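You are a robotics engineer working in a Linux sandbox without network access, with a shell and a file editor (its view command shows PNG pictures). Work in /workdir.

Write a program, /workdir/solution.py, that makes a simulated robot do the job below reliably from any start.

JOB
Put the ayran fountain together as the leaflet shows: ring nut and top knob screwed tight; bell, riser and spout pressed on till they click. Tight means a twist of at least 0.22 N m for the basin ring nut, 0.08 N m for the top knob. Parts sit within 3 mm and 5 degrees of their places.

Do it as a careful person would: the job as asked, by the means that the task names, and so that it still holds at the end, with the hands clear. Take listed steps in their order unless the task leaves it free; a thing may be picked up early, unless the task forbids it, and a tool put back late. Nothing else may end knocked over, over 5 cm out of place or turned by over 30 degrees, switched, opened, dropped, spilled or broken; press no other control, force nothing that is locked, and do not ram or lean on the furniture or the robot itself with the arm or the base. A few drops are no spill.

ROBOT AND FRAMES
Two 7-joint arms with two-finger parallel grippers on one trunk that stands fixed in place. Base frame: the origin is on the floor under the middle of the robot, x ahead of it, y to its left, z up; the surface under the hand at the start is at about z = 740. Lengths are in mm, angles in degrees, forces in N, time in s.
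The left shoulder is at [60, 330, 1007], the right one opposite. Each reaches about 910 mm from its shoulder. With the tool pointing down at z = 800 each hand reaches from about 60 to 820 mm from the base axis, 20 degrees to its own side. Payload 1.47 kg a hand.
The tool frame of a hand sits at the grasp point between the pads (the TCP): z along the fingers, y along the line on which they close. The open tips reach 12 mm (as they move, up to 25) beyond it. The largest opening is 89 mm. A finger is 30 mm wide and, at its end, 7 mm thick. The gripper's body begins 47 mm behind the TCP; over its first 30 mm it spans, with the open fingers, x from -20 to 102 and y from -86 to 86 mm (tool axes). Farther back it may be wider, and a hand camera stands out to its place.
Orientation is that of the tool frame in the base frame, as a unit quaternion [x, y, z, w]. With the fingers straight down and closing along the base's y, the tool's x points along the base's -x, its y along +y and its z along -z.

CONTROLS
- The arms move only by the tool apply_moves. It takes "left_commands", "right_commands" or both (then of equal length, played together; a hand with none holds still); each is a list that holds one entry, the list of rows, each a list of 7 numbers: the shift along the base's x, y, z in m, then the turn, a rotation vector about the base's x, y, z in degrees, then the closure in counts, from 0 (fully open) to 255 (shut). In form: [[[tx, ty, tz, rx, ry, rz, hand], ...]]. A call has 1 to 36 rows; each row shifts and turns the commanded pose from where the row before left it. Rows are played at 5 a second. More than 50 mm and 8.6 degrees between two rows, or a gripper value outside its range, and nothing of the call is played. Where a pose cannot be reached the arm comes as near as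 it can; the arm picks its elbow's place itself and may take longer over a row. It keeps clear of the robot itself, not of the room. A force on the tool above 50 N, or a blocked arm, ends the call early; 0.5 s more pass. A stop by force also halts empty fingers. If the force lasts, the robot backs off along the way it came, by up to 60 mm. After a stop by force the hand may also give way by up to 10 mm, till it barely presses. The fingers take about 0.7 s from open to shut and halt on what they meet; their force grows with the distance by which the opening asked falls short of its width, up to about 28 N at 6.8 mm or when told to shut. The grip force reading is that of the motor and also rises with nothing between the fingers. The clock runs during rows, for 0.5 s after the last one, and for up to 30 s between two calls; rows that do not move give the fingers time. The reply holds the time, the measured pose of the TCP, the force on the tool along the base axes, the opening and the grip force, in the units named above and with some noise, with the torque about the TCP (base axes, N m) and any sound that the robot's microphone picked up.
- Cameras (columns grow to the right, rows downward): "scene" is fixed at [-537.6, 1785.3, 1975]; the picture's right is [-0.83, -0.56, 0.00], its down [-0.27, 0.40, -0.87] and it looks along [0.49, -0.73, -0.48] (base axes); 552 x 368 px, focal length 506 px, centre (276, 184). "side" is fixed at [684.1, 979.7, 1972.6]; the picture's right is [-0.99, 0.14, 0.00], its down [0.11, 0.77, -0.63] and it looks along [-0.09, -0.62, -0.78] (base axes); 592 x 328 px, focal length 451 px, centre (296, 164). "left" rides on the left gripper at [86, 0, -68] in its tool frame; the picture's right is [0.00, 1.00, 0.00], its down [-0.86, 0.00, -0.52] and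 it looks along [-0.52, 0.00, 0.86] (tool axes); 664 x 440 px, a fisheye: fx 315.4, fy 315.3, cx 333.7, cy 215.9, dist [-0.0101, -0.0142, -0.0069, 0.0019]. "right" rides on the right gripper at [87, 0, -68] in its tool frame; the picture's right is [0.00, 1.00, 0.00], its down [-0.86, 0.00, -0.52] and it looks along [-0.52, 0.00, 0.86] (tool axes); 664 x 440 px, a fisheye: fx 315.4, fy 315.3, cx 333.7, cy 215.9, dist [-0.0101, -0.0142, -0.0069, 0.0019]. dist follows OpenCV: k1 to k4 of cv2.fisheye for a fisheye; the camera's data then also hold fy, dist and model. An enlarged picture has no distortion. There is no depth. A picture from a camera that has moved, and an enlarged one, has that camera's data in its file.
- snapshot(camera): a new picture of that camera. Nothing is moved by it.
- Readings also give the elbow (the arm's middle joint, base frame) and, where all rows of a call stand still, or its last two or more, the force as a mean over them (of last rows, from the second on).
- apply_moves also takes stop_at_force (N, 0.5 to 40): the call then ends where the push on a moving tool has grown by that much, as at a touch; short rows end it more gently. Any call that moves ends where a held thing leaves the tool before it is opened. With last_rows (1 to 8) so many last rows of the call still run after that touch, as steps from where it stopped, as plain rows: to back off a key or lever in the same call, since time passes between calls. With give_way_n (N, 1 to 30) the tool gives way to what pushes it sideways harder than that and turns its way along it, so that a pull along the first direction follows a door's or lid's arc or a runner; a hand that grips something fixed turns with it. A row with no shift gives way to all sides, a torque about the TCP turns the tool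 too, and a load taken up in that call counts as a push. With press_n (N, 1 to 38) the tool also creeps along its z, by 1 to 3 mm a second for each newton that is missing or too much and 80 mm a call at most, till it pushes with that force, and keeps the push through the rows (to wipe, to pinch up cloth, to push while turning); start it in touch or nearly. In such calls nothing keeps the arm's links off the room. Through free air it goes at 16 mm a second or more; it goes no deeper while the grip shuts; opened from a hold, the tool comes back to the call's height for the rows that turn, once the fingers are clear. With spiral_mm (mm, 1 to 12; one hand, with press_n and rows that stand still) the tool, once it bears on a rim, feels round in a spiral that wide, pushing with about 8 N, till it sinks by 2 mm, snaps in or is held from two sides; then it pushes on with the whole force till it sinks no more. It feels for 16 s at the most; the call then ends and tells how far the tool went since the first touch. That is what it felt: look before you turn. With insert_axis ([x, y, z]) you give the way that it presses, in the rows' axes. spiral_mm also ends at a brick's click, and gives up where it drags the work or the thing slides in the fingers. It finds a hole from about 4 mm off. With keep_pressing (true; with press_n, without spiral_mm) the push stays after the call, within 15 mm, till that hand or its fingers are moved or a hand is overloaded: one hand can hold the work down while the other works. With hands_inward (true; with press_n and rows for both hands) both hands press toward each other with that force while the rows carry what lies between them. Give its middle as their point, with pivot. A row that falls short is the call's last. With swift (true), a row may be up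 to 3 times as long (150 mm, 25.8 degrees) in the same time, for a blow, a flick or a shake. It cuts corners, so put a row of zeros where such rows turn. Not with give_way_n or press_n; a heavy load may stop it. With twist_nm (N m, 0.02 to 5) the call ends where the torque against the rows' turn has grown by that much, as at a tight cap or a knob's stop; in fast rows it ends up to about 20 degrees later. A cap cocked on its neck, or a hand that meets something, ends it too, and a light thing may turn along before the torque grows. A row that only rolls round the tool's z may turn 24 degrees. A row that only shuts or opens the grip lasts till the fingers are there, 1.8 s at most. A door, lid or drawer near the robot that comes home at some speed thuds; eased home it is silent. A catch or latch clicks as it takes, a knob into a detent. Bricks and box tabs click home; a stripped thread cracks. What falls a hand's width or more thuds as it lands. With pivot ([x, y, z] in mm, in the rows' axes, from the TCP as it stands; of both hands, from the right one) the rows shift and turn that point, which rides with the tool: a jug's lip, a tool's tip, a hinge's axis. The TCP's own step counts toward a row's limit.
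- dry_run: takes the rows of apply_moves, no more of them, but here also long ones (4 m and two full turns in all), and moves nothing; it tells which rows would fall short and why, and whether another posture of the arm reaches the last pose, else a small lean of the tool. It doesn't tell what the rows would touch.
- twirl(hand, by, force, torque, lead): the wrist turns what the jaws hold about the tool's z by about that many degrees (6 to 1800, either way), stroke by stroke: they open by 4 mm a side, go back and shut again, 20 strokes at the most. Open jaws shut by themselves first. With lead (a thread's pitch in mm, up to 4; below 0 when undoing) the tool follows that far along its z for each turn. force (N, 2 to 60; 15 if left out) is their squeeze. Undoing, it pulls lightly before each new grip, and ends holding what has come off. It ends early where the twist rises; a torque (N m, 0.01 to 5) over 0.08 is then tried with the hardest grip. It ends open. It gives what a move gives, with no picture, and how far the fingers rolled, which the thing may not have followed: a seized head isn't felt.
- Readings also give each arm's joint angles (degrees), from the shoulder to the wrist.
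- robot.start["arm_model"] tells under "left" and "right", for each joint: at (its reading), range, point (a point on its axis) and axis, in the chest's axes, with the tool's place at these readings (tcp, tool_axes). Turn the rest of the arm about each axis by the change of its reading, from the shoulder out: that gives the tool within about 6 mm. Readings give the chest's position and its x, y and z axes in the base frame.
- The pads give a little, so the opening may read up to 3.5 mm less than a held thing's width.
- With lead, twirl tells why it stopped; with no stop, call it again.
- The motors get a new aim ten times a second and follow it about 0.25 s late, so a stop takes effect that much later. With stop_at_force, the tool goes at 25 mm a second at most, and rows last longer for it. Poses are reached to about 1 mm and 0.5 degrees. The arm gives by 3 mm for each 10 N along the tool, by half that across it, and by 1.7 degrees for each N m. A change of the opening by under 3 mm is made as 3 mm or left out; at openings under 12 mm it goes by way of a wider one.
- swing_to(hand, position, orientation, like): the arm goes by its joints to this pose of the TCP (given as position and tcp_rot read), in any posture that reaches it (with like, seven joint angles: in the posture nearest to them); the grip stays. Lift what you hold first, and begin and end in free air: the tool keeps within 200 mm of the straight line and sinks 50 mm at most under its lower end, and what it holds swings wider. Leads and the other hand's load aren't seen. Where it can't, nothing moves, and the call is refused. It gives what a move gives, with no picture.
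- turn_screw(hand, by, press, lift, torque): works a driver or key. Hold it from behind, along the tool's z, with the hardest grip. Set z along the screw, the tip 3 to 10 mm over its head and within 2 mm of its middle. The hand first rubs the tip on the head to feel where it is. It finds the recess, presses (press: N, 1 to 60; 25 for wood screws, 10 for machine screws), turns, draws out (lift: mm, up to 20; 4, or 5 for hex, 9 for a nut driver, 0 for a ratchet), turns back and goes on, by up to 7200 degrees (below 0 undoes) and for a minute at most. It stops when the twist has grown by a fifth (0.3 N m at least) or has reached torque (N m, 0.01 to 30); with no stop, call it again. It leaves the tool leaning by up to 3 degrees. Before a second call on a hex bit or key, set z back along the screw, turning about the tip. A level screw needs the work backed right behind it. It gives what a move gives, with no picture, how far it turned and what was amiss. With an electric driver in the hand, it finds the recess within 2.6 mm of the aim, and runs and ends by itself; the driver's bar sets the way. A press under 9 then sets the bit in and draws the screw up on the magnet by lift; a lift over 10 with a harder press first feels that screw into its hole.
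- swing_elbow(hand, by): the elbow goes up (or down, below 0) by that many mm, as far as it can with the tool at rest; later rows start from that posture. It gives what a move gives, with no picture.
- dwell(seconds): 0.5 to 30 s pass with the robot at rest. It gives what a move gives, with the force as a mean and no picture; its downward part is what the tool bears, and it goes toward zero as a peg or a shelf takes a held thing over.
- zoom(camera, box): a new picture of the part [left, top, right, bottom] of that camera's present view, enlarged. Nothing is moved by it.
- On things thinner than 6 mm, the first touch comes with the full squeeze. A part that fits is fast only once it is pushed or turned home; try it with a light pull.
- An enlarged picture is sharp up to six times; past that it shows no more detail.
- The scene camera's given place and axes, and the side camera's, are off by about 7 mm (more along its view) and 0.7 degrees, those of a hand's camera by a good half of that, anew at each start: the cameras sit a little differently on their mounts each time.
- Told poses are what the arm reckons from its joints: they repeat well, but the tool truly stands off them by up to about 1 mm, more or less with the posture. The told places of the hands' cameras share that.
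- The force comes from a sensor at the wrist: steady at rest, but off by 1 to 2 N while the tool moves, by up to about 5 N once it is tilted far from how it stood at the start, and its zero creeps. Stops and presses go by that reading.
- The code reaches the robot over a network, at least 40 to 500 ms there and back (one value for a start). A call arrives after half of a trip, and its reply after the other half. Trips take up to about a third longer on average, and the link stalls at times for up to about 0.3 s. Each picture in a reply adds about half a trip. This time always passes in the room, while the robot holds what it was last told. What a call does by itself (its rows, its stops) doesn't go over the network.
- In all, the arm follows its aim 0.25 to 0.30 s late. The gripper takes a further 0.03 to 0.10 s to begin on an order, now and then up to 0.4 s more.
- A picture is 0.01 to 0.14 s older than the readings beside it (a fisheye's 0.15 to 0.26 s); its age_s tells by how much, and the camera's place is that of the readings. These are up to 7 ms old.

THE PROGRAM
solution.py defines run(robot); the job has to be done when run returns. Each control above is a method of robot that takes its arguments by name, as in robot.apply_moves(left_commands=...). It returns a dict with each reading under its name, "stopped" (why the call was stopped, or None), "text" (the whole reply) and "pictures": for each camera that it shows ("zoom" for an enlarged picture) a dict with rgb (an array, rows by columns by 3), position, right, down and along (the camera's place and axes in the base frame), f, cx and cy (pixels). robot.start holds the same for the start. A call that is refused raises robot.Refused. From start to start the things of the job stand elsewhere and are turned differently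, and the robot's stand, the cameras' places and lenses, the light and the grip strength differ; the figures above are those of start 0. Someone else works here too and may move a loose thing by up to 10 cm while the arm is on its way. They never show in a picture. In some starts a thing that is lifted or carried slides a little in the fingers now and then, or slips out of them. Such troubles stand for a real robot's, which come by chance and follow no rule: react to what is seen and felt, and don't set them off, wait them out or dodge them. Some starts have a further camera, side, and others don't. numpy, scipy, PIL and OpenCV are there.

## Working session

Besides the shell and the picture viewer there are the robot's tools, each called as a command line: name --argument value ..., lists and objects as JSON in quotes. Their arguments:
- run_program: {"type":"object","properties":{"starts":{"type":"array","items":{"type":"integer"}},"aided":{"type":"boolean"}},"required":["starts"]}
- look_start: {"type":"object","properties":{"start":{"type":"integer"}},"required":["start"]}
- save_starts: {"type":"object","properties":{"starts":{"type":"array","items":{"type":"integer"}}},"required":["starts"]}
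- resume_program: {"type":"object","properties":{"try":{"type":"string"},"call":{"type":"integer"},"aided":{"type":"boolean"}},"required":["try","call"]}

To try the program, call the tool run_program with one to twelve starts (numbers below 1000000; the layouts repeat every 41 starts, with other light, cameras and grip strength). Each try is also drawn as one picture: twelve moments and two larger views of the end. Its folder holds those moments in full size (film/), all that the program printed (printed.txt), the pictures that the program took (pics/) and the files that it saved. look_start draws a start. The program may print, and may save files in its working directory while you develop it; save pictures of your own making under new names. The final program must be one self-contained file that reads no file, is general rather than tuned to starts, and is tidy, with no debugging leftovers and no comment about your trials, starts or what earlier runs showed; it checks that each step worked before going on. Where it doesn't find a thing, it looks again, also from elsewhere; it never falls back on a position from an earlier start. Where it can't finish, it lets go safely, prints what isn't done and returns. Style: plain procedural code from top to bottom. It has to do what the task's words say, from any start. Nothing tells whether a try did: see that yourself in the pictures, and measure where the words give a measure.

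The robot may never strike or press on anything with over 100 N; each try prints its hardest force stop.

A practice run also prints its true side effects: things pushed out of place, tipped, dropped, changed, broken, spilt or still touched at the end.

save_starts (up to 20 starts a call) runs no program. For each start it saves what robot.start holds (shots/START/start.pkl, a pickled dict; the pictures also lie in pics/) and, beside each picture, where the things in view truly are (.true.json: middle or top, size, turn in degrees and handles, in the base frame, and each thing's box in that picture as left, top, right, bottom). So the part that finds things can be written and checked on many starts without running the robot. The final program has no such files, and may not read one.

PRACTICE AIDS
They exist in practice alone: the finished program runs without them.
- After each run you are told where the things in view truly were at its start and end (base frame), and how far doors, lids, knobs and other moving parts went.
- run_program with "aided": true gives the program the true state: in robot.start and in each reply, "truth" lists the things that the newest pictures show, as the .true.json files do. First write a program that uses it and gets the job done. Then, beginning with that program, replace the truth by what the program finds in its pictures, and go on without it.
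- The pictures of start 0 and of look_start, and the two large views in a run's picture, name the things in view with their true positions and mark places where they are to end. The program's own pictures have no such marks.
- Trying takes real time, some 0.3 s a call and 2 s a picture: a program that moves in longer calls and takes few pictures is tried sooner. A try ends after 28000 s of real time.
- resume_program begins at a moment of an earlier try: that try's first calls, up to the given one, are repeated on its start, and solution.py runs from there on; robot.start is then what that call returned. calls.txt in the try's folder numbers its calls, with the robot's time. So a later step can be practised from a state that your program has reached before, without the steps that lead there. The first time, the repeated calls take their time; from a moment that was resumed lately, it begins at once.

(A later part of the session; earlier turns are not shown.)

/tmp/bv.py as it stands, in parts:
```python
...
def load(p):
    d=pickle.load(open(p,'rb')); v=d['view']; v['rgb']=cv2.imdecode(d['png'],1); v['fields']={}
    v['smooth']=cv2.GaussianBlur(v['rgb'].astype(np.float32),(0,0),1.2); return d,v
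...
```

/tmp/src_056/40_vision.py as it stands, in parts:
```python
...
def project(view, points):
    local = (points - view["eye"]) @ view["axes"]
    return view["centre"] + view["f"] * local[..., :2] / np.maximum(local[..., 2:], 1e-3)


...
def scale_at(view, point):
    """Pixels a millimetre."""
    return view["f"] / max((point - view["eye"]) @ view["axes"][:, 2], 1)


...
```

```bash
cd /workdir && sed -n 780,900p runs/056_start217/log.txt | cut -c1-230
```

```text
467 t1126 swing r {'to': [580.0, -330.0, 1080.0]}  [580.3, -330.0, 1079.7] F [0.2, 0.4, -0.7] T [-0.09, 0.0, 0.01] w 88.8 g 0.0 J [1, 8, -2, 88, 0, 83, 0] E [155, -329, 1289] | head pan, tilt: [12.8, 54.9]
468 t1132 apply r  25 [640.3, -287.5, 1068.6] F [-0.3, 0.5, -1.4] T [-0.03, -0.08, 0.0] w 88.8 g 0.1 J [-8, 22, 8, 74, 12, 85, -92] E [216, -345, 1260] | head pan, tilt: [12.8, 54.9]
470 t1135 swing r {'to': [300.0, -390.0, 1080.0]}  [299.8, -389.8, 1080.1] F [0.1, 0.6, -0.5] T [-0.1, 0.0, 0.0] w 88.8 g 0.1 J [1, -46, -9, 136, -6, 90, 8] E [-116, -340, 1247] | head pan, tilt: [12.8, 54.9]
471 t1137 swing l {'to': [580.0, 330.0, 1080.0]}  [579.0, 330.8, 1081.3] F [-0.5, -0.6, -0.1] T [0.08, -0.08, -0.01] w 88.3 g 0.0 J [2, 8, -2, 88, 0, 84, 0] E [154, 329, 1289] | head pan, tilt: [12.8, 54.9]
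472 t1144 apply l  26 [573.5, 39.5, 1021.7] F [-0.3, -0.5, -0.2] T [0.05, -0.06, -0.02] w 88.3 g 0.0 J [14, 24, 21, 78, -8, 80, -108] E [216, 273, 1254] | head pan, tilt: [12.8, 54.9]
473 FIT views_into ['basin'] 0.64 at [637.3  89.4 799. ] moved [ 1.   0.5 -0. ] [-0. -0. -0.]
474 t1148 apply l  15 [633.2, 17.1, 1021.8] F [0.0, -0.8, -0.1] T [0.1, -0.01, -0.01] w 88.3 g 0.0 J [24, 42, 11, 48, -7, 90, -52] E [272, 227, 1190] | head pan, tilt: [12.8, 54.9]
475 FIT views_into ['basin'] 0.62 at [636.8  88.9 799. ] moved [ 0.6 -0.1  0. ] [ 0. -0. -0.]
476 t1152 apply l  14 [664.5, 77.4, 1022.9] F [0.1, -0.4, 0.0] T [0.05, 0.01, -0.01] w 88.3 g 0.1 J [22, 44, 1, 44, 0, 92, 0] E [282, 238, 1182] | head pan, tilt: [12.8, 54.9]
477 FIT views_into ['basin'] 0.71 at [636.3  89.8 799. ] moved [ 0.1  0.8 -0. ] [-0. -0. -0.]
478 t1156 apply l  14 [685.7, 141.2, 1023.6] F [-0.7, -0.4, 0.0] T [0.03, -0.11, -0.01] w 88.3 g 0.1 J [21, 42, -8, 47, 6, 91, 52] E [283, 254, 1189] | head pan, tilt: [12.8, 54.9]
479 FIT views_into ['basin'] 0.65 at [635.8  87.7 798.9] moved [-0.4 -1.3 -0.1] [ 0. -0.  0.]
480 t1160 apply l  15 [625.3, 168.6, 1021.5] F [-0.3, -0.2, -0.1] T [0.02, -0.05, 0.0] w 88.3 g 0.0 J [30, 23, -19, 78, 8, 79, 109] E [209, 263, 1256] | head pan, tilt: [12.8, 54.9]
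481 FIT views_into ['basin'] 0.63 at [636.9  87.4 798.9] moved [ 0.7 -1.5 -0.1] [ 0. -0. -0.]
== STRAY knob floor [637.  89. 802.] 0.27 views 5 cpu 110 call 481 (array([631., 127., 821.]), 'tilt 19') true [630.0, 66.0, 904.0] 24
482 t1198 apply l  36 [580.3, 91.6, 1021.8] F [-0.3, -0.5, -0.1] T [0.07, -0.05, -0.02] w 88.3 g 0.1 J [17, 19, 10, 84, -3, 77, -70] E [195, 280, 1267] | head pan, tilt: [12.8, 54.9]
483 t1202 apply l  13 [570.6, 74.2, 1021.9] F [-0.4, -0.6, -0.3] T [0.08, -0.07, -0.02] w 88.3 g 0.1 J [14, 19, 16, 84, -5, 77, -110] E [197, 282, 1267] | head pan, tilt: [12.8, 54.9]
485 t1206 apply l  15 [644.9, 47.8, 1022.4] F [-0.4, -0.5, -0.1] T [0.06, -0.06, -0.01] w 88.3 g 0.1 J [22, 41, 7, 50, -4, 90, -52] E [271, 237, 1195] | head pan, tilt: [12.8, 54.9]
487 t1210 apply l  14 [678.0, 109.7, 1022.5] F [-0.4, -0.4, 0.2] T [0.04, -0.07, -0.02] w 88.3 g 0.1 J [21, 44, -3, 44, 2, 92, -1] E [287, 247, 1181] | head pan, tilt: [12.8, 54.9]
489 t1213 apply l  14 [691.7, 178.5, 1022.1] F [-0.5, -0.2, -0.1] T [0.02, -0.08, -0.01] w 88.3 g 0.1 J [20, 42, -12, 49, 8, 90, 51] E [283, 263, 1193] | head pan, tilt: [12.8, 54.9]
491 t1217 apply l  15 [616.4, 205.1, 1022.9] F [-0.3, -0.3, -0.2] T [0.03, -0.04, -0.01] w 88.3 g 0.1 J [33, 20, -26, 84, 9, 78, 107] E [194, 269, 1265] | head pan, tilt: [12.8, 54.9]
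== STRAY knob floor [631. 127. 802.] 0.00 views 5 cpu 51 call 492 False true [630.0, 66.0, 904.0] 24
493 t1256 apply l  36 [580.7, 70.0, 1091.0] F [0.1, -0.3, 0.0] T [0.03, 0.01, -0.02] w 88.3 g 0.0 J [23, 24, 5, 65, -2, 92, -71] E [212, 261, 1254] | head pan, tilt: [12.8, 54.9]
494 t1259 apply l  13 [572.7, 40.2, 1106.1] F [-0.2, -0.5, -0.1] T [0.06, -0.03, 0.0] w 88.3 g 0.1 J [22, 27, 13, 58, -6, 96, -110] E [223, 253, 1244] | head pan, tilt: [12.8, 54.9]
495 FIT views_into ['dish'] 0.62 at [636.9  89.9 883.9] moved [ 0.3  1.2 -0.1] [-0.  0.  0.]
496 t1263 apply l  15 [595.0, 38.1, 1105.8] F [-0.6, -0.7, -0.3] T [0.08, -0.09, -0.01] w 88.3 g 0.0 J [27, 35, 4, 45, -2, 100, -53] E [246, 233, 1218] | head pan, tilt: [12.8, 54.9]
497 FIT views_into ['dish'] 0.60 at [637.   90.7 884. ] moved [ 0.3  2.  -0. ] [-0. -0. -0.]
498 t1267 apply l  14 [622.7, 94.4, 1107.3] F [-0.1, -0.6, 0.0] T [0.07, -0.01, -0.01] w 88.3 g 0.0 J [25, 35, -5, 45, 3, 100, -1] E [252, 245, 1218] | head pan, tilt: [12.8, 54.9]
499 FIT views_into ['dish'] 0.63 at [636.2  90.4 883.9] moved [-0.4  1.8 -0.1] [-0. -0. -0.]
500 t1271 apply l  14 [642.7, 154.3, 1105.8] F [-0.4, -0.8, -0.2] T [0.11, -0.06, -0.02] w 88.3 g 0.1 J [26, 35, -18, 46, 11, 100, 49] E [255, 254, 1219] | head pan, tilt: [12.8, 54.9]
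501 FIT views_into ['dish'] 0.68 at [635.9  90.5 883.9] moved [-0.7  1.8 -0.1] [ 0. -0. -0.]
502 t1275 apply l  15 [626.0, 168.3, 1106.7] F [-0.3, -0.7, -0.4] T [0.09, -0.05, -0.01] w 88.3 g 0.0 J [32, 29, -28, 57, 13, 97, 107] E [227, 252, 1241] | head pan, tilt: [12.8, 54.9]
503 FIT views_into ['dish'] 0.66 at [636.3  89.8 883.9] moved [-0.3  1.2 -0.1] [0. 0. 0.]
== STRAY knob floor [636.  90. 886.] 0.73 views 5 cpu 16 call 503 (array([630.,  66., 904.]), 'tilt 24') true [630.0, 66.0, 904.0] 24
CMP leaflet [909. 198. 740.] yaw 0.5 ([1003.0, 199.0, 873.0], -89.0)
CMP basin err [-0.5  1.3 -0.2]  yaw -30 true -30.0
CMP stand err [-0.2 -0.6 -0.8]  yaw 90 true -90.0
CMP base err [0.5 0.3 0. ]  yaw -2 true -86.0
CMP gasket err [-0.5  0.3  0.5]  yaw -15 true -47.0
CMP ring nut err [0.5 0.3 0.5]  yaw 15 true -167.0
CMP impeller err [0.5 0.3 0.5]  yaw -2 true 178.0
CMP bell err [0.5 0.3 1. ]  yaw -62 true -39.0
CMP riser err [0.5 0.3 1. ]  yaw 73 true -141.0
CMP dish err [ 0.5 -0.7  0.8]  yaw 28 true -126.0
CMP spout err [0.5 0.3 1. ]  yaw 73 true 162.0
CMP knob err [ 0.2 -0.1 -0. ]  yaw 144 true -108.0
>> lay_out call 503
== checkpoint lay_out__503 call 503
>> relocate right knob True call 503
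>> pick right knob True call 503
504 t1295 swing l {'to': [300.0, 390.0, 1080.0]}  [299.3, 390.4, 1080.0] F [-0.2, -0.6, -0.2] T [0.08, -0.02, -0.02] w 88.3 g 0.0 J [1, -46, -9, 135, -6, 90, 8] E [-116, 341, 1247] | head pan, tilt: [12.8, 54.9]
505 t1298 apply r  1 [300.1, -390.0, 1080.1] F [0.3, 0.4, -0.3] T [-0.09, 0.03, 0.01] w 36.8 g 0.0 J [0, -46, -9, 136, -6, 90, 8] E [-116, -340, 1247] | head pan, tilt: [12.8, 54.9]
506 t1300 swing r {'to': [580.0, -330.0, 1080.0]}  [579.4, -330.8, 1080.4] F [0.5, 0.4, -0.4] T [-0.1, 0.06, 0.0] w 36.8 g 0.0 J [2, 8, -2, 88, 0, 84, 0] E [155, -329, 1289] | head pan, tilt: [12.8, 54.9]
507 t1306 apply r  22 [635.1, 19.0, 1011.9] F [-0.2, 0.5, -2.0] T [0.05, -0.04, 0.0] w 36.8 g 0.0 J [11, 33, 19, 71, 17, 67, -60] E [256, -276, 1224] | head pan, tilt: [12.8, 54.9]
508 t1308 apply r  1 [635.3, 18.9, 1012.2] F [0.0, 0.5, -1.9] T [0.06, -0.02, 0.01] w 36.8 g 0.1 J [11, 33, 19, 71, 17, 67, -60] E [256, -276, 1224] | head pan, tilt: [12.8, 54.9]
509 t1310 apply r  6 [632.9, 50.4, 949.9] F [-0.2, 0.6, -1.9] T [0.04, -0.05, -0.01] w 36.8 g 0.1 J [13, 37, 19, 76, 16, 58, -60] E [268, -263, 1210] | head pan, tilt: [12.8, 54.9]
510 t1312 apply r {'stop_at_force': 6} 7 [632.1, 63.7, 924.5] F [-0.2, 0.3, -1.8] T [0.08, -0.05, 0.0] w 36.8 g 0.0 J [15, 40, 19, 76, 16, 55, -60] E [275, -256, 1200] | head pan, tilt: [12.8, 54.9]
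511 t1313 apply r  1 [632.8, 63.0, 924.9] F [2.1, -1.1, -1.7] T [0.02, -0.08, -0.05] w 23.2 g 28.0 J [15, 40, 19, 76, 16, 55, -59] E [274, -256, 1200] | head pan, tilt: [12.8, 54.9]
512 t1314 apply r  3 [632.8, 63.0, 924.8] F [2.1, -0.9, -1.8] T [0.02, -0.1, -0.06] w 23.2 g 27.3 J [15, 40, 19, 76, 16, 55, -59] E [274, -256, 1200] | head pan, tilt: [12.8, 54.9]
513 t1317 apply r  11 [635.7, 17.8, 1013.4] F [0.0, 0.5, -5.4] T [-0.03, -0.01, 0.0] w 23.2 g 27.6 J [10, 34, 19, 71, 16, 67, -59] E [257, -277, 1224] | head pan, tilt: [12.8, 54.9] / heard: pop
>> set_down right call 513
514 t1326 apply r  36 [599.9, -51.8, 906.7] F [0.9, -1.5, -2.7] T [-0.12, -0.01, -0.04] w 22.4 g 28.2 J [30, 23, -8, 101, 24, 48, 102] E [202, -255, 1258] | head pan, tilt: [12.8, 54.9]
515 t1328 apply r  8 [598.3, -60.2, 884.3] F [-5.8, -8.9, 7.1] T [0.17, -0.14, 0.07] w 22.4 g 27.6 J [31, 23, -10, 105, 27, 44, 110] E [203, -253, 1257] | head pan, tilt: [12.8, 54.9]
516 t1329 apply r  7 [600.1, -56.2, 855.7] F [0.2, -1.2, -2.7] T [-0.02, -0.04, -0.02] w 22.4 g 27.5 J [32, 26, -9, 105, 28, 40, 109] E [214, -245, 1247] | head pan, tilt: [12.8, 54.9] / heard: pop / stops so far: 1, the hardest a
517 t1330 apply r {'stop_at_force': 5} 24 [600.5, -56.4, 855.3] F [0.9, -1.3, -2.3] T [-0.05, -0.01, -0.02] w 22.4 g 27.7 J [32, 26, -9, 105, 28, 40, 109] E [214, -245, 1247] | head pan, tilt: [12.8, 54.9] / stops so far: 1, the h
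518 t1331 apply r  1 [600.0, -55.7, 855.7] F [-0.8, -1.7, -1.1] T [0.05, -0.03, -0.04] w 30.4 g 0.1 J [31, 26, -9, 105, 28, 40, 109] E [214, -246, 1248] | head pan, tilt: [12.8, 54.9] / heard: thud / stops so far: 1, the hardest a
519 t1333 apply r  4 [600.2, -55.7, 855.6] F [-0.7, -1.1, -1.0] T [0.05, -0.03, -0.02] w 30.4 g 0.1 J [31, 26, -9, 105, 28, 40, 109] E [214, -246, 1248] | head pan, tilt: [12.8, 54.9] / stops so far: 1, the hardest at 50 N
520 t1336 apply r  11 [590.3, -88.6, 961.1] F [0.2, 0.5, -1.6] T [-0.01, -0.01, 0.0] w 30.4 g 0.0 J [31, 14, -12, 104, 22, 53, 113] E [171, -276, 1278] | head pan, tilt: [12.8, 54.9] / stops so far: 1, the hardest at 50 N
== DROP knob foot tool [590. -89. 961.] base [636.  90.]
TRUE knob [559.0, -157.0, 754.0] yaw 44.0 tilt 0 [740.0, 768.0]
!! set_down Trouble staged foot drop of the knob
>> free_hands call 521
522 t1337 apply l  1 [299.7, 390.3, 1080.2] F [0.2, -0.7, -0.5] T [0.07, 0.01, -0.01] w 88.3 g 0.1 J [1, -46, -9, 135, -6, 90, 8] E [-115, 341, 1247] | head pan, tilt: [12.8, 54.9] / stops so far: 1, the hardest at 50 N
523 t1339 apply r  7 [589.9, -89.1, 1069.3] F [0.2, 0.5, -1.3] T [-0.04, 0.0, 0.01] w 30.4 g 0.0 J [30, 12, -12, 90, 18, 69, 118] E [160, -285, 1284] | head pan, tilt: [12.8, 54.9] / stops so far: 1, the hardest at 50 N
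524 t1342 swing r {'to': [300.0, -390.0, 1080.0]}  [299.6, -389.9, 1079.7] F [0.6, 0.4, -0.4] T [-0.08, 0.07, 0.01] w 30.4 g 0.0 J [1, -46, -9, 135, -6, 90, 8] E [-115, -341, 1248] | head pan, tilt: [12.8, 54.9] / stops so far: 1,
525 t1343 apply r  1 [299.9, -389.8, 1079.8] F [0.5, 0.5, -0.4] T [-0.1, 0.06, 0.01] w 88.8 g 0.1 J [1, -46, -9, 135, -6, 91, 8] E [-114, -341, 1248] | head pan, tilt: [12.8, 54.9] / stops so far: 1, the hardest at 50 N
>> survey call 525
== checkpoint survey__525 call 525
526 t1345 swing r {'to': [580.0, -330.0, 1080.0]}  [580.8, -328.9, 1078.7] F [0.0, 1.1, -1.1] T [-0.18, 0.0, -0.01] w 88.8 g 0.0 J [2, 9, -2, 88, 0, 83, 0] E [156, -328, 1289] | head pan, tilt: [12.8, 54.9] / stops so far: 1, the 
527 t1351 apply r  23 [568.3, -148.6, 1069.1] F [0.1, 0.3, -1.3] T [-0.01, 0.0, 0.01] w 88.8 g 0.0 J [4, 8, 10, 92, 14, 76, -79] E [153, -314, 1289] | head pan, tilt: [12.8, 54.9] / stops so far: 1, the hardest at 50 N
529 FIT scan ['leaflet'] 0.91 at [909.2 197.  740.1] moved [7.1 2.3 0.1] [ 0.  -0.   1.1]
530 FIT scan ['basin'] 0.78 at [637.6  88.8 797.9] moved [-1.6 -5.9 -1.1] [-0.  0.  0.]
531 FIT scan ['knob'] 0.84 at [ 558.4 -157.2  740. ] moved [-0.2  0.2 -0. ] [-0. -0.  0.]
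531 FIT scan ['knob'] 0.34 at [ 548.3 -158.6  751.3] moved [1.9 5.5 0. ] [  0.   -0.  -13.4]
531 FIT scan ['knob'] 0.34 at [ 564.5 -166.2  751.3] moved [5.  5.2 0. ] [-0. -0. 22.]
531 FIT scan ['knob'] 0.30 at [ 571.2 -155.6  751.3] moved [-0.5  6.9  0. ] [ 0.   0.  22.6]
531 FIT scan ['knob'] 0.32 at [ 568.9 -150.3  751.3] moved [-1.1 -1.2  0. ] [ 0.  -0.  -6.8]
531 FIT scan ['knob'] 0.29 at [ 560.5 -144.2  751.3] moved [ 2.8 -0.8  0. ] [  0.   -0.  -13.6]
531 FIT scan ['knob'] 0.30 at [ 551.7 -149.   751.3] moved [ 5.3  1.6 -0. ] [ -0.  -0. -15.]
531 FIT scan ['knob'] 0.25 at [ 546.5 -158.3  754. ] moved [-0.2  5.6  0. ] [ -0.   -0.  -14.6]
531 FIT scan ['knob'] 0.32 at [ 562.1 -166.7  754. ] moved [ 2.6  4.2 -0. ] [-0.   0.1 14.8]
531 FIT scan ['knob'] 0.31 at [ 570.1 -157.1  754. ] moved [-1.1  5.3 -0. ] [-0.1  0.  22. ]
531 FIT scan ['knob'] 0.33 at [ 570.8 -155.3  754. ] moved [ 1.2 -5.9  0. ] [  0.3   0.2 -23.1]
531 FIT scan ['knob'] 0.26 at [ 560.5 -151.4  754. ] moved [ 2.8 -7.6 -0. ] [ -0.   -0.  -21.5]
531 FIT scan ['knob'] 0.31 at [ 553.1 -154.8  754. ] moved [ 6.3 -4.   0. ] [-0.   0.  14.3]
531 FIT scan ['knob'] 0.36 at [ 553.3 -157.4  757.8] moved [ 4.8  5.5 -0. ] [ -0.1  -0.  -29. ]
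531 FIT scan ['knob'] 0.30 at [ 557.9 -162.1  757.8] moved [-1.4  6.7  0. ] [  0.1   0.4 -28.2]
531 FIT scan ['knob'] 0.33 at [ 563.8 -156.   757.8] moved [-5.5  5.6  0. ] [ 0.1 -0.  14.2]
531 FIT scan ['knob'] 0.33 at [ 561.2 -150.4  757.8] moved [-6.7  0.3 -0. ] [-0.3 -0.4 22.3]
531 FIT scan ['knob'] 0.34 at [ 560.9 -150.5  757.8] moved [ 2.9 -4.6 -0. ] [ -0.1  -0.4 -28.2]
531 FIT scan ['knob'] 0.39 at [ 555.4 -153.5  757.8] moved [ 6.8 -1.6  0. ] [ 0.2 -0.1  0.2]
532 FIT scan ['stand'] 0.69 at [706.  -76.2 739.9] moved [-5.3 -0.4 -0.1] [ 0.  -0.  43.5]
CMP leaflet [909. 197. 740.] yaw 0.9 ([1003.0, 199.0, 873.0], -89.0)
CMP basin err [ 0.6 -0.2 -0.2]  yaw -30 true -30.0
CMP knob err [-0.6 -0.2 -0. ]  yaw 0 true 44.0
CMP stand err [-0.  -0.2 -0.6]  yaw 90 true -90.0
CMP base err [ 1.6 -1.2  0. ]  yaw -2 true -86.0
CMP gasket err [ 0.6 -1.2  0.5]  yaw -15 true -47.0
CMP ring nut err [ 1.6 -1.2  0.5]  yaw 15 true -167.0
CMP impeller err [ 1.6 -1.2  0.5]  yaw -2 true -179.0
CMP bell err [158.6  95.8  65. ]  yaw -62 true -32.0
CMP riser err [100.6  80.8 137. ]  yaw 73 true 104.0
CMP dish err [ -3.4 142.8 141.8]  yaw 28 true -119.0
CMP spout err [ 14.6 170.8 190. ]  yaw 73 true -89.0
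>> lay_out call 532
== checkpoint lay_out__532 call 532
SITE [638.  89. 740.] yaw -2
>> mount knob call 532
== checkpoint mount_knob_532 call 532
>> pick left knob False call 532
533 t1363 swing r {'to': [300.0, -390.0, 1080.0]}  [299.2, -389.7, 1079.6] F [0.4, 0.7, -0.7] T [-0.12, 0.05, -0.01] w 88.8 g 0.0 J [-29, -46, 9, 136, 7, 90, -8] E [-89, -237, 1247] | head pan, tilt: [12.8, 54.9] / stops so far: 1
```

```bash
cd /workdir && cat src/70_handle.py; cat /tmp/stage3.py
```

```text
# ------------------------------------------------------------------ handling
def load_pose(hand):
    return tool(hand) @ job.held[hand].hold


def grips_something(hand):
    return width(hand) > 1.2 and job.reading[hand + "_finger_force"] > 1.5


def check_load(hand):
    if hand in job.held and not grips_something(hand):
        raise Trouble("the %s slipped out of the fingers" % job.held.pop(hand).name)


def follow_route(hand, goal):
    reply = play(hand, rows_through(hand, route(hand, goal)), 2)
    check_load(hand)
    if reply["stopped"] or apart(tool(hand), goal) > 8:
        raise Trouble("the %s arm did not get there (%s)" % (hand, reply["stopped"]))


def swing_over(hand, x, y):
    """Rise, and swing to this spot on the hand's own side with the arm in its plain posture."""
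    goal = rolled(hand, np.array([x, y * SIDE[hand], 1080.0]), -Z, 0)
    if apart(tool(hand), goal) < 20:
        return
    if tool(hand)[2, 3] < 1055:
        follow_route(hand, raised(hand, tool(hand), 1070))
    try:
        swing(hand, goal, elbow_up_joints(hand, goal))
    except job.robot.Refused:
        follow_route(hand, goal)


def travel(hand, goal):
    """Go to the goal; rows that led the elbow forward over the shoulder would wind the arm up."""
    if joints(hand)[1] < -5 or abs(joints(hand)[2]) > 45:
        swing_over(hand, 580, 330)
    follow_route(hand, goal)


def park(hand):
    swing_over(hand, 300, 390)


def all_but(name):
    return [(thing, frame) for thing, frame in job.at.items() if thing not in (name, "leaflet")]


def turned_guesses(name, frame, turns):
    """The pose turned about the vertical through the thing's middle, where that makes a difference."""
    centre = pose(middle(name, frame))
    turns = turns if lies(frame) or "rods" in THINGS[name] else [0]
    return [centre @ turn(Z, degrees) @ inverse(centre) @ frame for degrees in turns]


def look_closely(hand, name):
    """Measure a thing that should be about where it was last seen."""
    frame = job.at[name]
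    view = picture_of(hand, carry(frame, cloud(name)), 14, all_but(name))
    guesses = turned_guesses(name, frame, range(-15, 16, 5))
    score, found = locate(view, model_of(name), guesses, np.eye(3), 14, (3, 3, 0.7, 0, 0, 6))
    if score < SURE and "rests" in THINGS[name]:
        score, found = best_of([(score, found), scan(view, name, np.r_[middle(name, frame)[:2], TABLE], 14, 1)])
    if score < FAIR or nearest_rest(name, found) != nearest_rest(name, frame):
        if is_on(name) and name not in job.built:
            del job.at[name]
        raise Trouble("the %s is not as it was" % name)
    job.at[name] = shifted(found, Z * (frame[2, 3] - found[2, 3]))


def look_in_hand(hand):
    """Measure how the part sits between the pads; tells whether it could be seen there."""
    name, hold = job.held[hand].name, job.held[hand].hold
    model, pads = spinning(name), tool(hand) @ pose(Z * (tip(width(hand)) - 8))
    if name == "gasket":
        hold = aimed(hold[:3, 3], hold[:3, 2], X)
        model = dict(model, squash=(1, width(hand) / THINGS[name]["grip"][0], 1))
    frame, axes = tool(hand) @ hold, tool(hand)[:3, :3]
    if name == "basin":
        model = dict(model, pivot=carry(inverse(frame), pads[:3, 3]))
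    view = picture_of(hand, carry(frame, cloud(name)[np.hypot(*cloud(name).T[:2]) < 75]), 10)
    guesses = [pads @ turn(Y, degrees) @ inverse(pads) @ frame for degrees in SWIVELS]
    kept = locate(view, model, [frame], view["axes"], 0, (0.7, 0.7, 0.5, 2, 2, 2), 0.35)
    slid = locate(view, model, guesses, axes[:, [0, 2, 1]], 14, (3, 1.5, 0.5, 1.5, 3, 4), 0.7)
    score, found = slid if slid[0] > kept[0] + 0.06 else kept
    if score >= FAIR:
        job.held[hand].hold = inverse(tool(hand)) @ found
    return score >= FAIR


def squeeze(hand, name, thickness):
    """Shut the fingers on the part, gently on the rubber gasket, and tell whether they hold it properly."""
    set_opening(hand, thickness - 7 if name == "gasket" else 0)
    play(hand, [], 3)
    as_planned = -(7 if name == "gasket" else 4.5) < width(hand) - thickness < 2.5
    return grips_something(hand) and (as_planned or name in job.cramped)


def take_up(hand, name, frame, rest, opening):
    """Note that the hand holds the part, which can be set down as in the pose rest; the pads have centred it."""
    hold = inverse(tool(hand)) @ frame
    if name != "basin" and name not in job.cramped:
        hold = shifted(hold, -Y * carry(hold, Z * np.mean(THINGS[name].get("ends", (0, height(name)))[:2]))[1])
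    job.held[hand] = SimpleNamespace(name=name, hold=hold, rest=rest, opening=opening, tries=0)


def clear_the_rim(hand):
    """Draw a part that was taken at the fountain's foot out from under the basin's rim."""
    points = (carry(load_pose(hand), cloud(job.held[hand].name)) - job.at["base"][:3, 3]) * (1, 1, 0)
    distance = np.linalg.norm(points, axis=1).min()
    if 80 < distance < 116:
        line(hand, shifted(tool(hand), (120 - distance) * unit(points.mean(0)) + 4 * Z), step=5)


def pick(hand, name, leaning):
    park(other(hand))
    planned = None
    for _ in range(4):
        grip = best_grip(hand, name, job.at[name], surroundings(job.at, [name]), leaning, planned)
        if not grip:
            raise Trouble("no room to take the %s" % name)
        set_opening(hand, grip.opening)
        if planned and apart(grip.pose, planned.pose) < 6 > angle(grip.pose[:3, 0], planned.pose[:3, 0]):
            break
        planned, standoff = grip, 100 if awkward(name, grip.pose) else 60
        travel(hand, raised(hand, backed(grip.pose, standoff), 0))
        if name not in job.strays:
            look_closely(hand, name)
    depth = 45 if name == "basin" else 28
    line(hand, backed(grip.pose, depth), rest=2)
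    settle(hand, backed(grip.pose, depth), 0.9)
    reply = line(hand, grip.pose, step=5, stop_at_force=6)
    reached = not reply["stopped"] or apart(tool(hand), grip.pose) < (5 if name in job.cramped else 2.5)
    if not (reached and squeeze(hand, name, grip.thickness)):
        set_opening(hand, grip.opening)
        line(hand, backed(grip.pose, standoff))
        raise Trouble("the fingers missed the %s" % name)
    frame = job.at.pop(name)
    take_up(hand, name, frame, grounded(name, frame) if leaning else righted(name, frame), grip.opening)
    if "basin" in job.built:
        clear_the_rim(hand)


def lift(hand, rise):
    line(hand, shifted(tool(hand), Z * rise), step=10)
    check_load(hand)


def let_go(hand, frame):
    """Leave the part at this pose and draw the hand back."""
    load = job.held.pop(hand)
    job.at[load.name] = frame
    set_opening(hand, load.opening)
    line(hand, backed(tool(hand), 65), step=12, rest=2)


def set_down(hand):
    """Put the hand's load on a free spot of the table; a spot where that fails is not tried again."""
    load, spot = job.held[hand], free_spot(hand)
    job.blocked.append(spot[:3, 3])
    travel(hand, shifted(spot, 40 * Z) @ inverse(load.hold))
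    seen = look_in_hand(hand)
    goal = spot @ inverse(load.hold)
    line(hand, shifted(goal, 30 * Z), step=10, rest=0)
    line(hand, shifted(goal, -2 * Z), step=3, stop_at_force=7 if load.name == "basin" else 3)
    load.tries += 1
    if seen and tool(hand)[2, 3] > goal[2, 3] + 6 and load.tries < 3:
        lift(hand, 50)
        raise Trouble("something lies where the %s was to go" % load.name)
    job.blocked.pop()
    let_go(hand, settled(load.name, spot))


def easier_hand(name):
    """The hand that can better move the thing, which is cramped if neither has room for a proper grip."""
    frame, others = job.at[name], surroundings(job.at, [name])
    grips = [grip for hand in (BUILDER, HELPER) if (grip := best_grip(hand, name, frame, others, True))]
    if not grips and name in ORDER and name not in job.cramped:
        job.cramped.add(name)
        return easier_hand(name)
    return best_of([(-grip.cost - 20 * (grip.hand != taker(name, frame)), grip.hand) for grip in grips])[1] or BUILDER


def relocate(hand, name, leaning):
    pick(hand, name, leaning)
    line(hand, withdrawn(name, tool(hand)), step=10)
    job.strays.discard(name)
    job.cramped.discard(name)
    check_load(hand)
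    set_down(hand)


def slide_base():
    """Draw the base to the site by its post."""
    hand = easier_hand("base")
    pick(hand, "base", True)
    shift = (job.site - load_pose(hand))[:3, 3] * (1, 1, 0)
    line(hand, shifted(tool(hand), shift), step=6, rest=3)
    let_go(hand, pose((*load_pose(hand)[:2, 3], TABLE), job.site[:3, :3]))
    look_closely(hand, "base")
    if apart(job.at["base"], job.site) > 20:
        raise Trouble("the base did not slide all the way")
    job.site = job.at["base"]


def reach_to(name):
    """The height on a part down to which the builder's tips go when they take it from the helper."""
    return max(THINGS[name]["grip"][1], THINGS[name]["share"]) + 2.2


def end_on(name, frame):
    """The builder's pose for taking the part from its top, the camera facing ahead."""
    across = frame[:3, 1] * np.sign(frame[0, 1]) if name == "spout" else X
    return aimed(carry(frame, Z * (reach_to(name) + tip(THINGS[name]["grip"][0]))), -frame[:3, 2], across)


def meeting_pose(name):
    """Where the helper holds the part out: low down, clear of everything and not over the basin."""
    hold, points = job.held[HELPER].hold, surroundings(job.at)
    options = []
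    for spot in product((340, 400, 460, 520), range(-180, 181, 60), (850, 900, 960, 1020)):
        giving = aimed(spot, (0, 1, -1), np.sign(hold[0, 2]) * (Y + Z))
        taking = end_on(name, giving @ hold)
        limits = max(strain(hand, backed(frame, back))
                     for hand, frame in ((HELPER, giving), (BUILDER, taking)) for back in (0, 80))
        gap = min(room(HELPER, giving, 50, points, 70), room(BUILDER, taking, 50, points, 90))
        over_basin = np.linalg.norm(spot[:2] - job.at["base"][:2, 3]) < 150
        options.append((-100 * limits ** 2 - 10 * max(0, 25 - gap) - 0.2 * spot[2] - 40 * over_basin, giving))
    return best_of(options)[1]


def hand_over(name):
    """Pass the part from the helper, which holds it from the side, to the builder."""
    opening = THINGS[name]["grip"][0] + 16
    travel(HELPER, meeting_pose(name))
    if not look_in_hand(HELPER):
        raise Trouble("the %s does not sit in the fingers as it should" % name)
    frame = load_pose(HELPER)
    set_opening(BUILDER, opening)
    travel(BUILDER, backed(end_on(name, frame), height(name) - reach_to(name) + 35))
    check_load(HELPER)
    view = picture_of(BUILDER, carry(frame, cloud(name)), 10)
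    score, frame = locate(view, model_of(name), [frame], view["axes"], 7, (2, 2, 1, 1.5, 1.5, 1.5), 0.7)
    if score < FAIR:
        raise Trouble("the %s is not where the helper should hold it" % name)
    goal = end_on(name, frame)
    line(BUILDER, backed(goal, height(name) - reach_to(name) + 8), rest=2)
    line(BUILDER, backed(goal, 6), step=5, rest=2, stop_at_force=5)
    settle(BUILDER, backed(goal, 6), 0.7)
    line(BUILDER, goal, step=3, rest=2, stop_at_force=4)
    if apart(tool(BUILDER), goal) > 3 or not squeeze(BUILDER, name, THINGS[name]["grip"][0]):
        set_opening(BUILDER, opening)
        line(BUILDER, backed(goal, 90))
        raise Trouble("the builder missed the %s" % name)
    del job.held[HELPER]
    take_up(BUILDER, name, frame, pose((*frame[:2, 3], TABLE)), opening)
    set_opening(HELPER, THINGS[name]["grip"][0] + 11)
    line(HELPER, backed(tool(HELPER), 70), step=12)
    check_load(BUILDER)
    park(HELPER)


def make_handy(name):
    """Move a part that is too far off or hemmed in to where it can be taken, and right it if it is upset."""
    for _ in range(2):
        if name in job.strays or not (is_on(name) or is_handy(name, job.at[name])):
            relocate(easier_hand(name), name, True)
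    if upset(name, job.at[name]):
        relocate(taker(name, job.at[name]), name, False)
        make_handy(name)


def fetch(name):
    """Get the part into the builder's fingers, along the tool's axis."""
    make_handy(name)
    if lies(job.at[name]):
        pick(HELPER, name, False)
        lift(HELPER, 45)
        hand_over(name)
        if name != "knob":
            return
        # Two hands leave each other too little of the knob, so it is stood up and taken anew.
        set_down(BUILDER)
    rise = THINGS[name]["entry"] + 25 if is_on(name) else 45
    pick(BUILDER, name, False)
    lift(BUILDER, rise)



# ---- staged drops
DEV.cap=1900; DEV.drops=0
def foot_pose(hand):
    load=job.held[hand]; pts=surroundings(job.at); c=job.at['base'][:3,3]; opts=[]
    for phi in DEV.rng.permutation(np.arange(0,360,15)):
        out=turn(Z,phi)[:3,0]
        for lean in (18,24,30,36,42):
            along=unit(-Z*np.cos(np.radians(lean))-out*np.sin(np.radians(lean)))
            for sgn in (1,-1):
                F=aimed(c+out*140+Z*40,along,sgn*out)
                p=carry(F@load.hold,cloud(load.name))
                F=shifted(F,Z*(TABLE+3-p[:,2].min())-out*(np.hypot(*(p-c)[:,:2].T).min()-86.5))
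                lo=lowest(F,hand_boxes(width(hand)+6))
                if lo<TABLE+2: F=shifted(F,Z*(TABLE+2-lo))
                near=cKDTree(surroundings(job.at,job.built)).query(carry(F@load.hold,cloud(load.name)))[0].min()
                if near>8 and max(strain(hand,F),strain(hand,backed(F,110)))<0.8 and room(hand,F,width(hand)+10,pts,110)>3: return F
def staged(hand):
    name=job.held[hand].name
    if not DEV.left.get(name) or 'basin' not in job.built or ORDER[len(job.built)-1]!=name: return None
    if DEV.left[name][0] in('basin','dish') and sys._getframe(3).f_code.co_name!='line_up': return None
    return DEV.left[name].pop(0)
_fr=follow_route
def follow_route(hand,goal):
    how=hand in job.held and sys._getframe(2).f_code.co_name!='swing_over' and sys._getframe(1).f_code.co_name=='travel' and staged(hand)
    if not how: return _fr(hand,goal)
    name=job.held[hand].name; F=how=='foot' and foot_pose(hand)
    if how=='foot' and F is not None:
        _fr(hand,raised(hand,backed(F,110),0)); line(hand,backed(F,20),rest=2); line(hand,F,step=4,stop_at_force=5)
        set_opening(hand,width(hand)+8); play(hand,[],4); del job.held[hand]; line(hand,backed(tool(hand),110),step=12)
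    elif how in('basin','dish'):
        c=job.at['base'][:3,3]; d=unit((tool(hand)[:3,3]-c)*(1,1,0))
        if how=='dish': d=job.at['spout'][:3,0]*np.sign(job.at['spout'][:3,0]@d)
        _fr(hand,rolled(hand,c+d*(DEV.rng.uniform(30,38) if how=='dish' else DEV.rng.uniform(72,80))+Z*(250+height(name)),-Z,0))
        set_opening(hand,width(hand)+16); play(hand,[],8); del job.held[hand]
    else:
        how='route'; rows=rows_through(hand,route(hand,goal)); k=int(DEV.rng.integers(min(4,len(rows)-1),min(len(rows),22)))
        shut=job.closure[hand]; job.closure[hand]=int(np.clip(round((OPEN-width(hand)-16)/0.349),0,255))
        rows=[[*map(float,r),shut if i<k-2 else job.closure[hand]] for i,r in enumerate(rows[:k+1]+[[0]*6]*5)]
        del job.held[hand]; call('apply_moves',**{hand+'_commands':[rows]})
    DEV.drops+=1; log('== DROP',name,how,'tool',tool(hand)[:3,3].round(),'base',job.at['base'][:2,3].round())
    try: true_of(name)
    except KeyError: pass
    raise Trouble('staged %s drop of the %s'%(how,name))
def persist(work,tries):
    bad=0; at=0
    while bad<4:
        try: return work()
        except (Trouble, job.robot.Refused) as trouble:
            print('Starting over: t%d'%job.reading['time'],trouble); bad=0 if 'staged' in str(trouble) or len(job.built)>at else bad+1; at=len(job.built)
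_run2=run
def run(robot):
    DEV.rng=np.random.default_rng(int(robot.start['pictures']['left']['rgb'].sum()))
    rng=DEV.rng; DEV.flip=rng.random()<0.22; DEV.left={}
    if not DEV.flip:
        DEV.left={str(n):['foot'] for n in rng.choice(['ring nut','impeller','bell','riser','spout'],1)}
        DEV.left['knob']=[str(k) for k in rng.permutation(['foot','basin',rng.choice(['dish','route'])])]
    log('PLAN',DEV.flip,DEV.left); print('PLAN',DEV.flip,DEV.left)
    _run2(robot)
_mount=mount
def mount(name):
    if name=='ring nut' and DEV.flip:
        DEV.flip=False; job.at[name]=resting(name,job.at[name][:3,3],0,rests_of(name)[2]); make_handy(name); true_of(name)
    _mount(name)
def screw_knob(place): return True
_cs=check_seat
def check_seat(name,place):
    if name!='knob': _cs(name,place)
```

```bash
cd /workdir && grep -l "is not where it was" runs/05[1-6]*/printed.txt runs/041*/printed.txt 2>/dev/null; cat /tmp/bv.py; cat > /tmp/t5.py <<'EOF'
exec(open('/tmp/bv.py').read())
import glob,time
NAMES={"knob":"top knob"}
rows=[]
for p in sys.argv[1:]:
    d=pickle.load(open('/workdir/runs/'+p,'rb')); row=[]
    tr=d['truth'][NAMES[d['name']]]; print(p,tr['centre'],tr['tilt'],d.get('floor'),d.get('reach'),d.get('bowl'))
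    for v in d['views']:
        im=cv2.imdecode(v.pop('png'),1); v['rgb']=im
        px=project(v,np.array([tr['centre']],float))[0]; im=im[...,::-1].copy(); print(im.shape, px.round(), round(scale_at(v,np.array(tr['centre'])),2))
        cv2.circle(im,tuple(int(a) for a in px),40,(0,255,0),1); row.append(cv2.resize(im,(380,300)))
    rows.append(np.hstack(row+[row[0]*0]*(5-len(row))))
cv2.imwrite('/tmp/m.png',np.vstack(rows))
EOF
python3 /tmp/t5.py 056_start221/s_462.pkl 056_start212/s_541.pkl 056_start214/s_592.pkl 056_start219/s_522.pkl
```

```text
runs/053_start107/printed.txt
runs/056_start217/printed.txt
runs/041_start78/printed.txt
runs/041_start84/printed.txt
import pickle,sys,cv2,numpy as np
sys.path.insert(0,'/workdir')
import solution as S
from solution import *
job.models={};job.clouds={}
def load(p):
    d=pickle.load(open(p,'rb')); v=d['view']; v['rgb']=cv2.imdecode(d['png'],1); v['fields']={}
    v['smooth']=cv2.GaussianBlur(v['rgb'].astype(np.float32),(0,0),1.2); return d,v
def draw(view,model,frame,path):
    im=view['rgb'].copy(); p,_=outline(view,model,frame)
    for u,v in project(view,p):
        if abs(u)<3000 and abs(v)<3000: cv2.circle(im,(int(u*16),int(v*16)),20,(0,255,255),-1,cv2.LINE_AA,4)
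    cv2.imwrite(path,im[...,::-1])
056_start221/s_462.pkl [606.0, 46.0, 816.0] 0 [642.64370071  97.14815332 802.5       ] 87.47257398750766 None
(664, 664, 3) [291. 218.] 2.25
(664, 664, 3) [434. 251.] 2.17
(664, 664, 3) [441. 395.] 1.77
(664, 664, 3) [355. 434.] 1.82
(664, 664, 3) [253. 407.] 1.89
056_start212/s_541.pkl [616.0, 63.0, 816.0] 0 [643.38439199 102.1934834  802.5       ] 87.47257398750766 None
(664, 664, 3) [297. 251.] 2.19
(664, 664, 3) [407. 277.] 2.11
(664, 664, 3) [413. 394.] 1.76
(664, 664, 3) [350. 416.] 1.86
(664, 664, 3) [269. 395.] 1.91
056_start214/s_592.pkl [569.0, 9.0, 816.0] 0 [613.92003722  36.12362764 802.5       ] 87.47257398750766 None
(664, 664, 3) [332. 239.] 2.19
(664, 664, 3) [432. 299.] 2.06
(664, 664, 3) [408. 417.] 1.72
(664, 664, 3) [323. 423.] 1.82
(664, 664, 3) [248. 378.] 1.93
056_start219/s_522.pkl [635.0, 118.0, 816.0] 0 [668.66463    171.08245018 802.5       ] 87.47257398750766 None
(664, 664, 3) [301. 217.] 2.24
(664, 664, 3) [437. 262.] 2.15
(664, 664, 3) [437. 407.] 1.74
(664, 664, 3) [347. 434.] 1.83
(664, 664, 3) [249. 402.] 1.9
```

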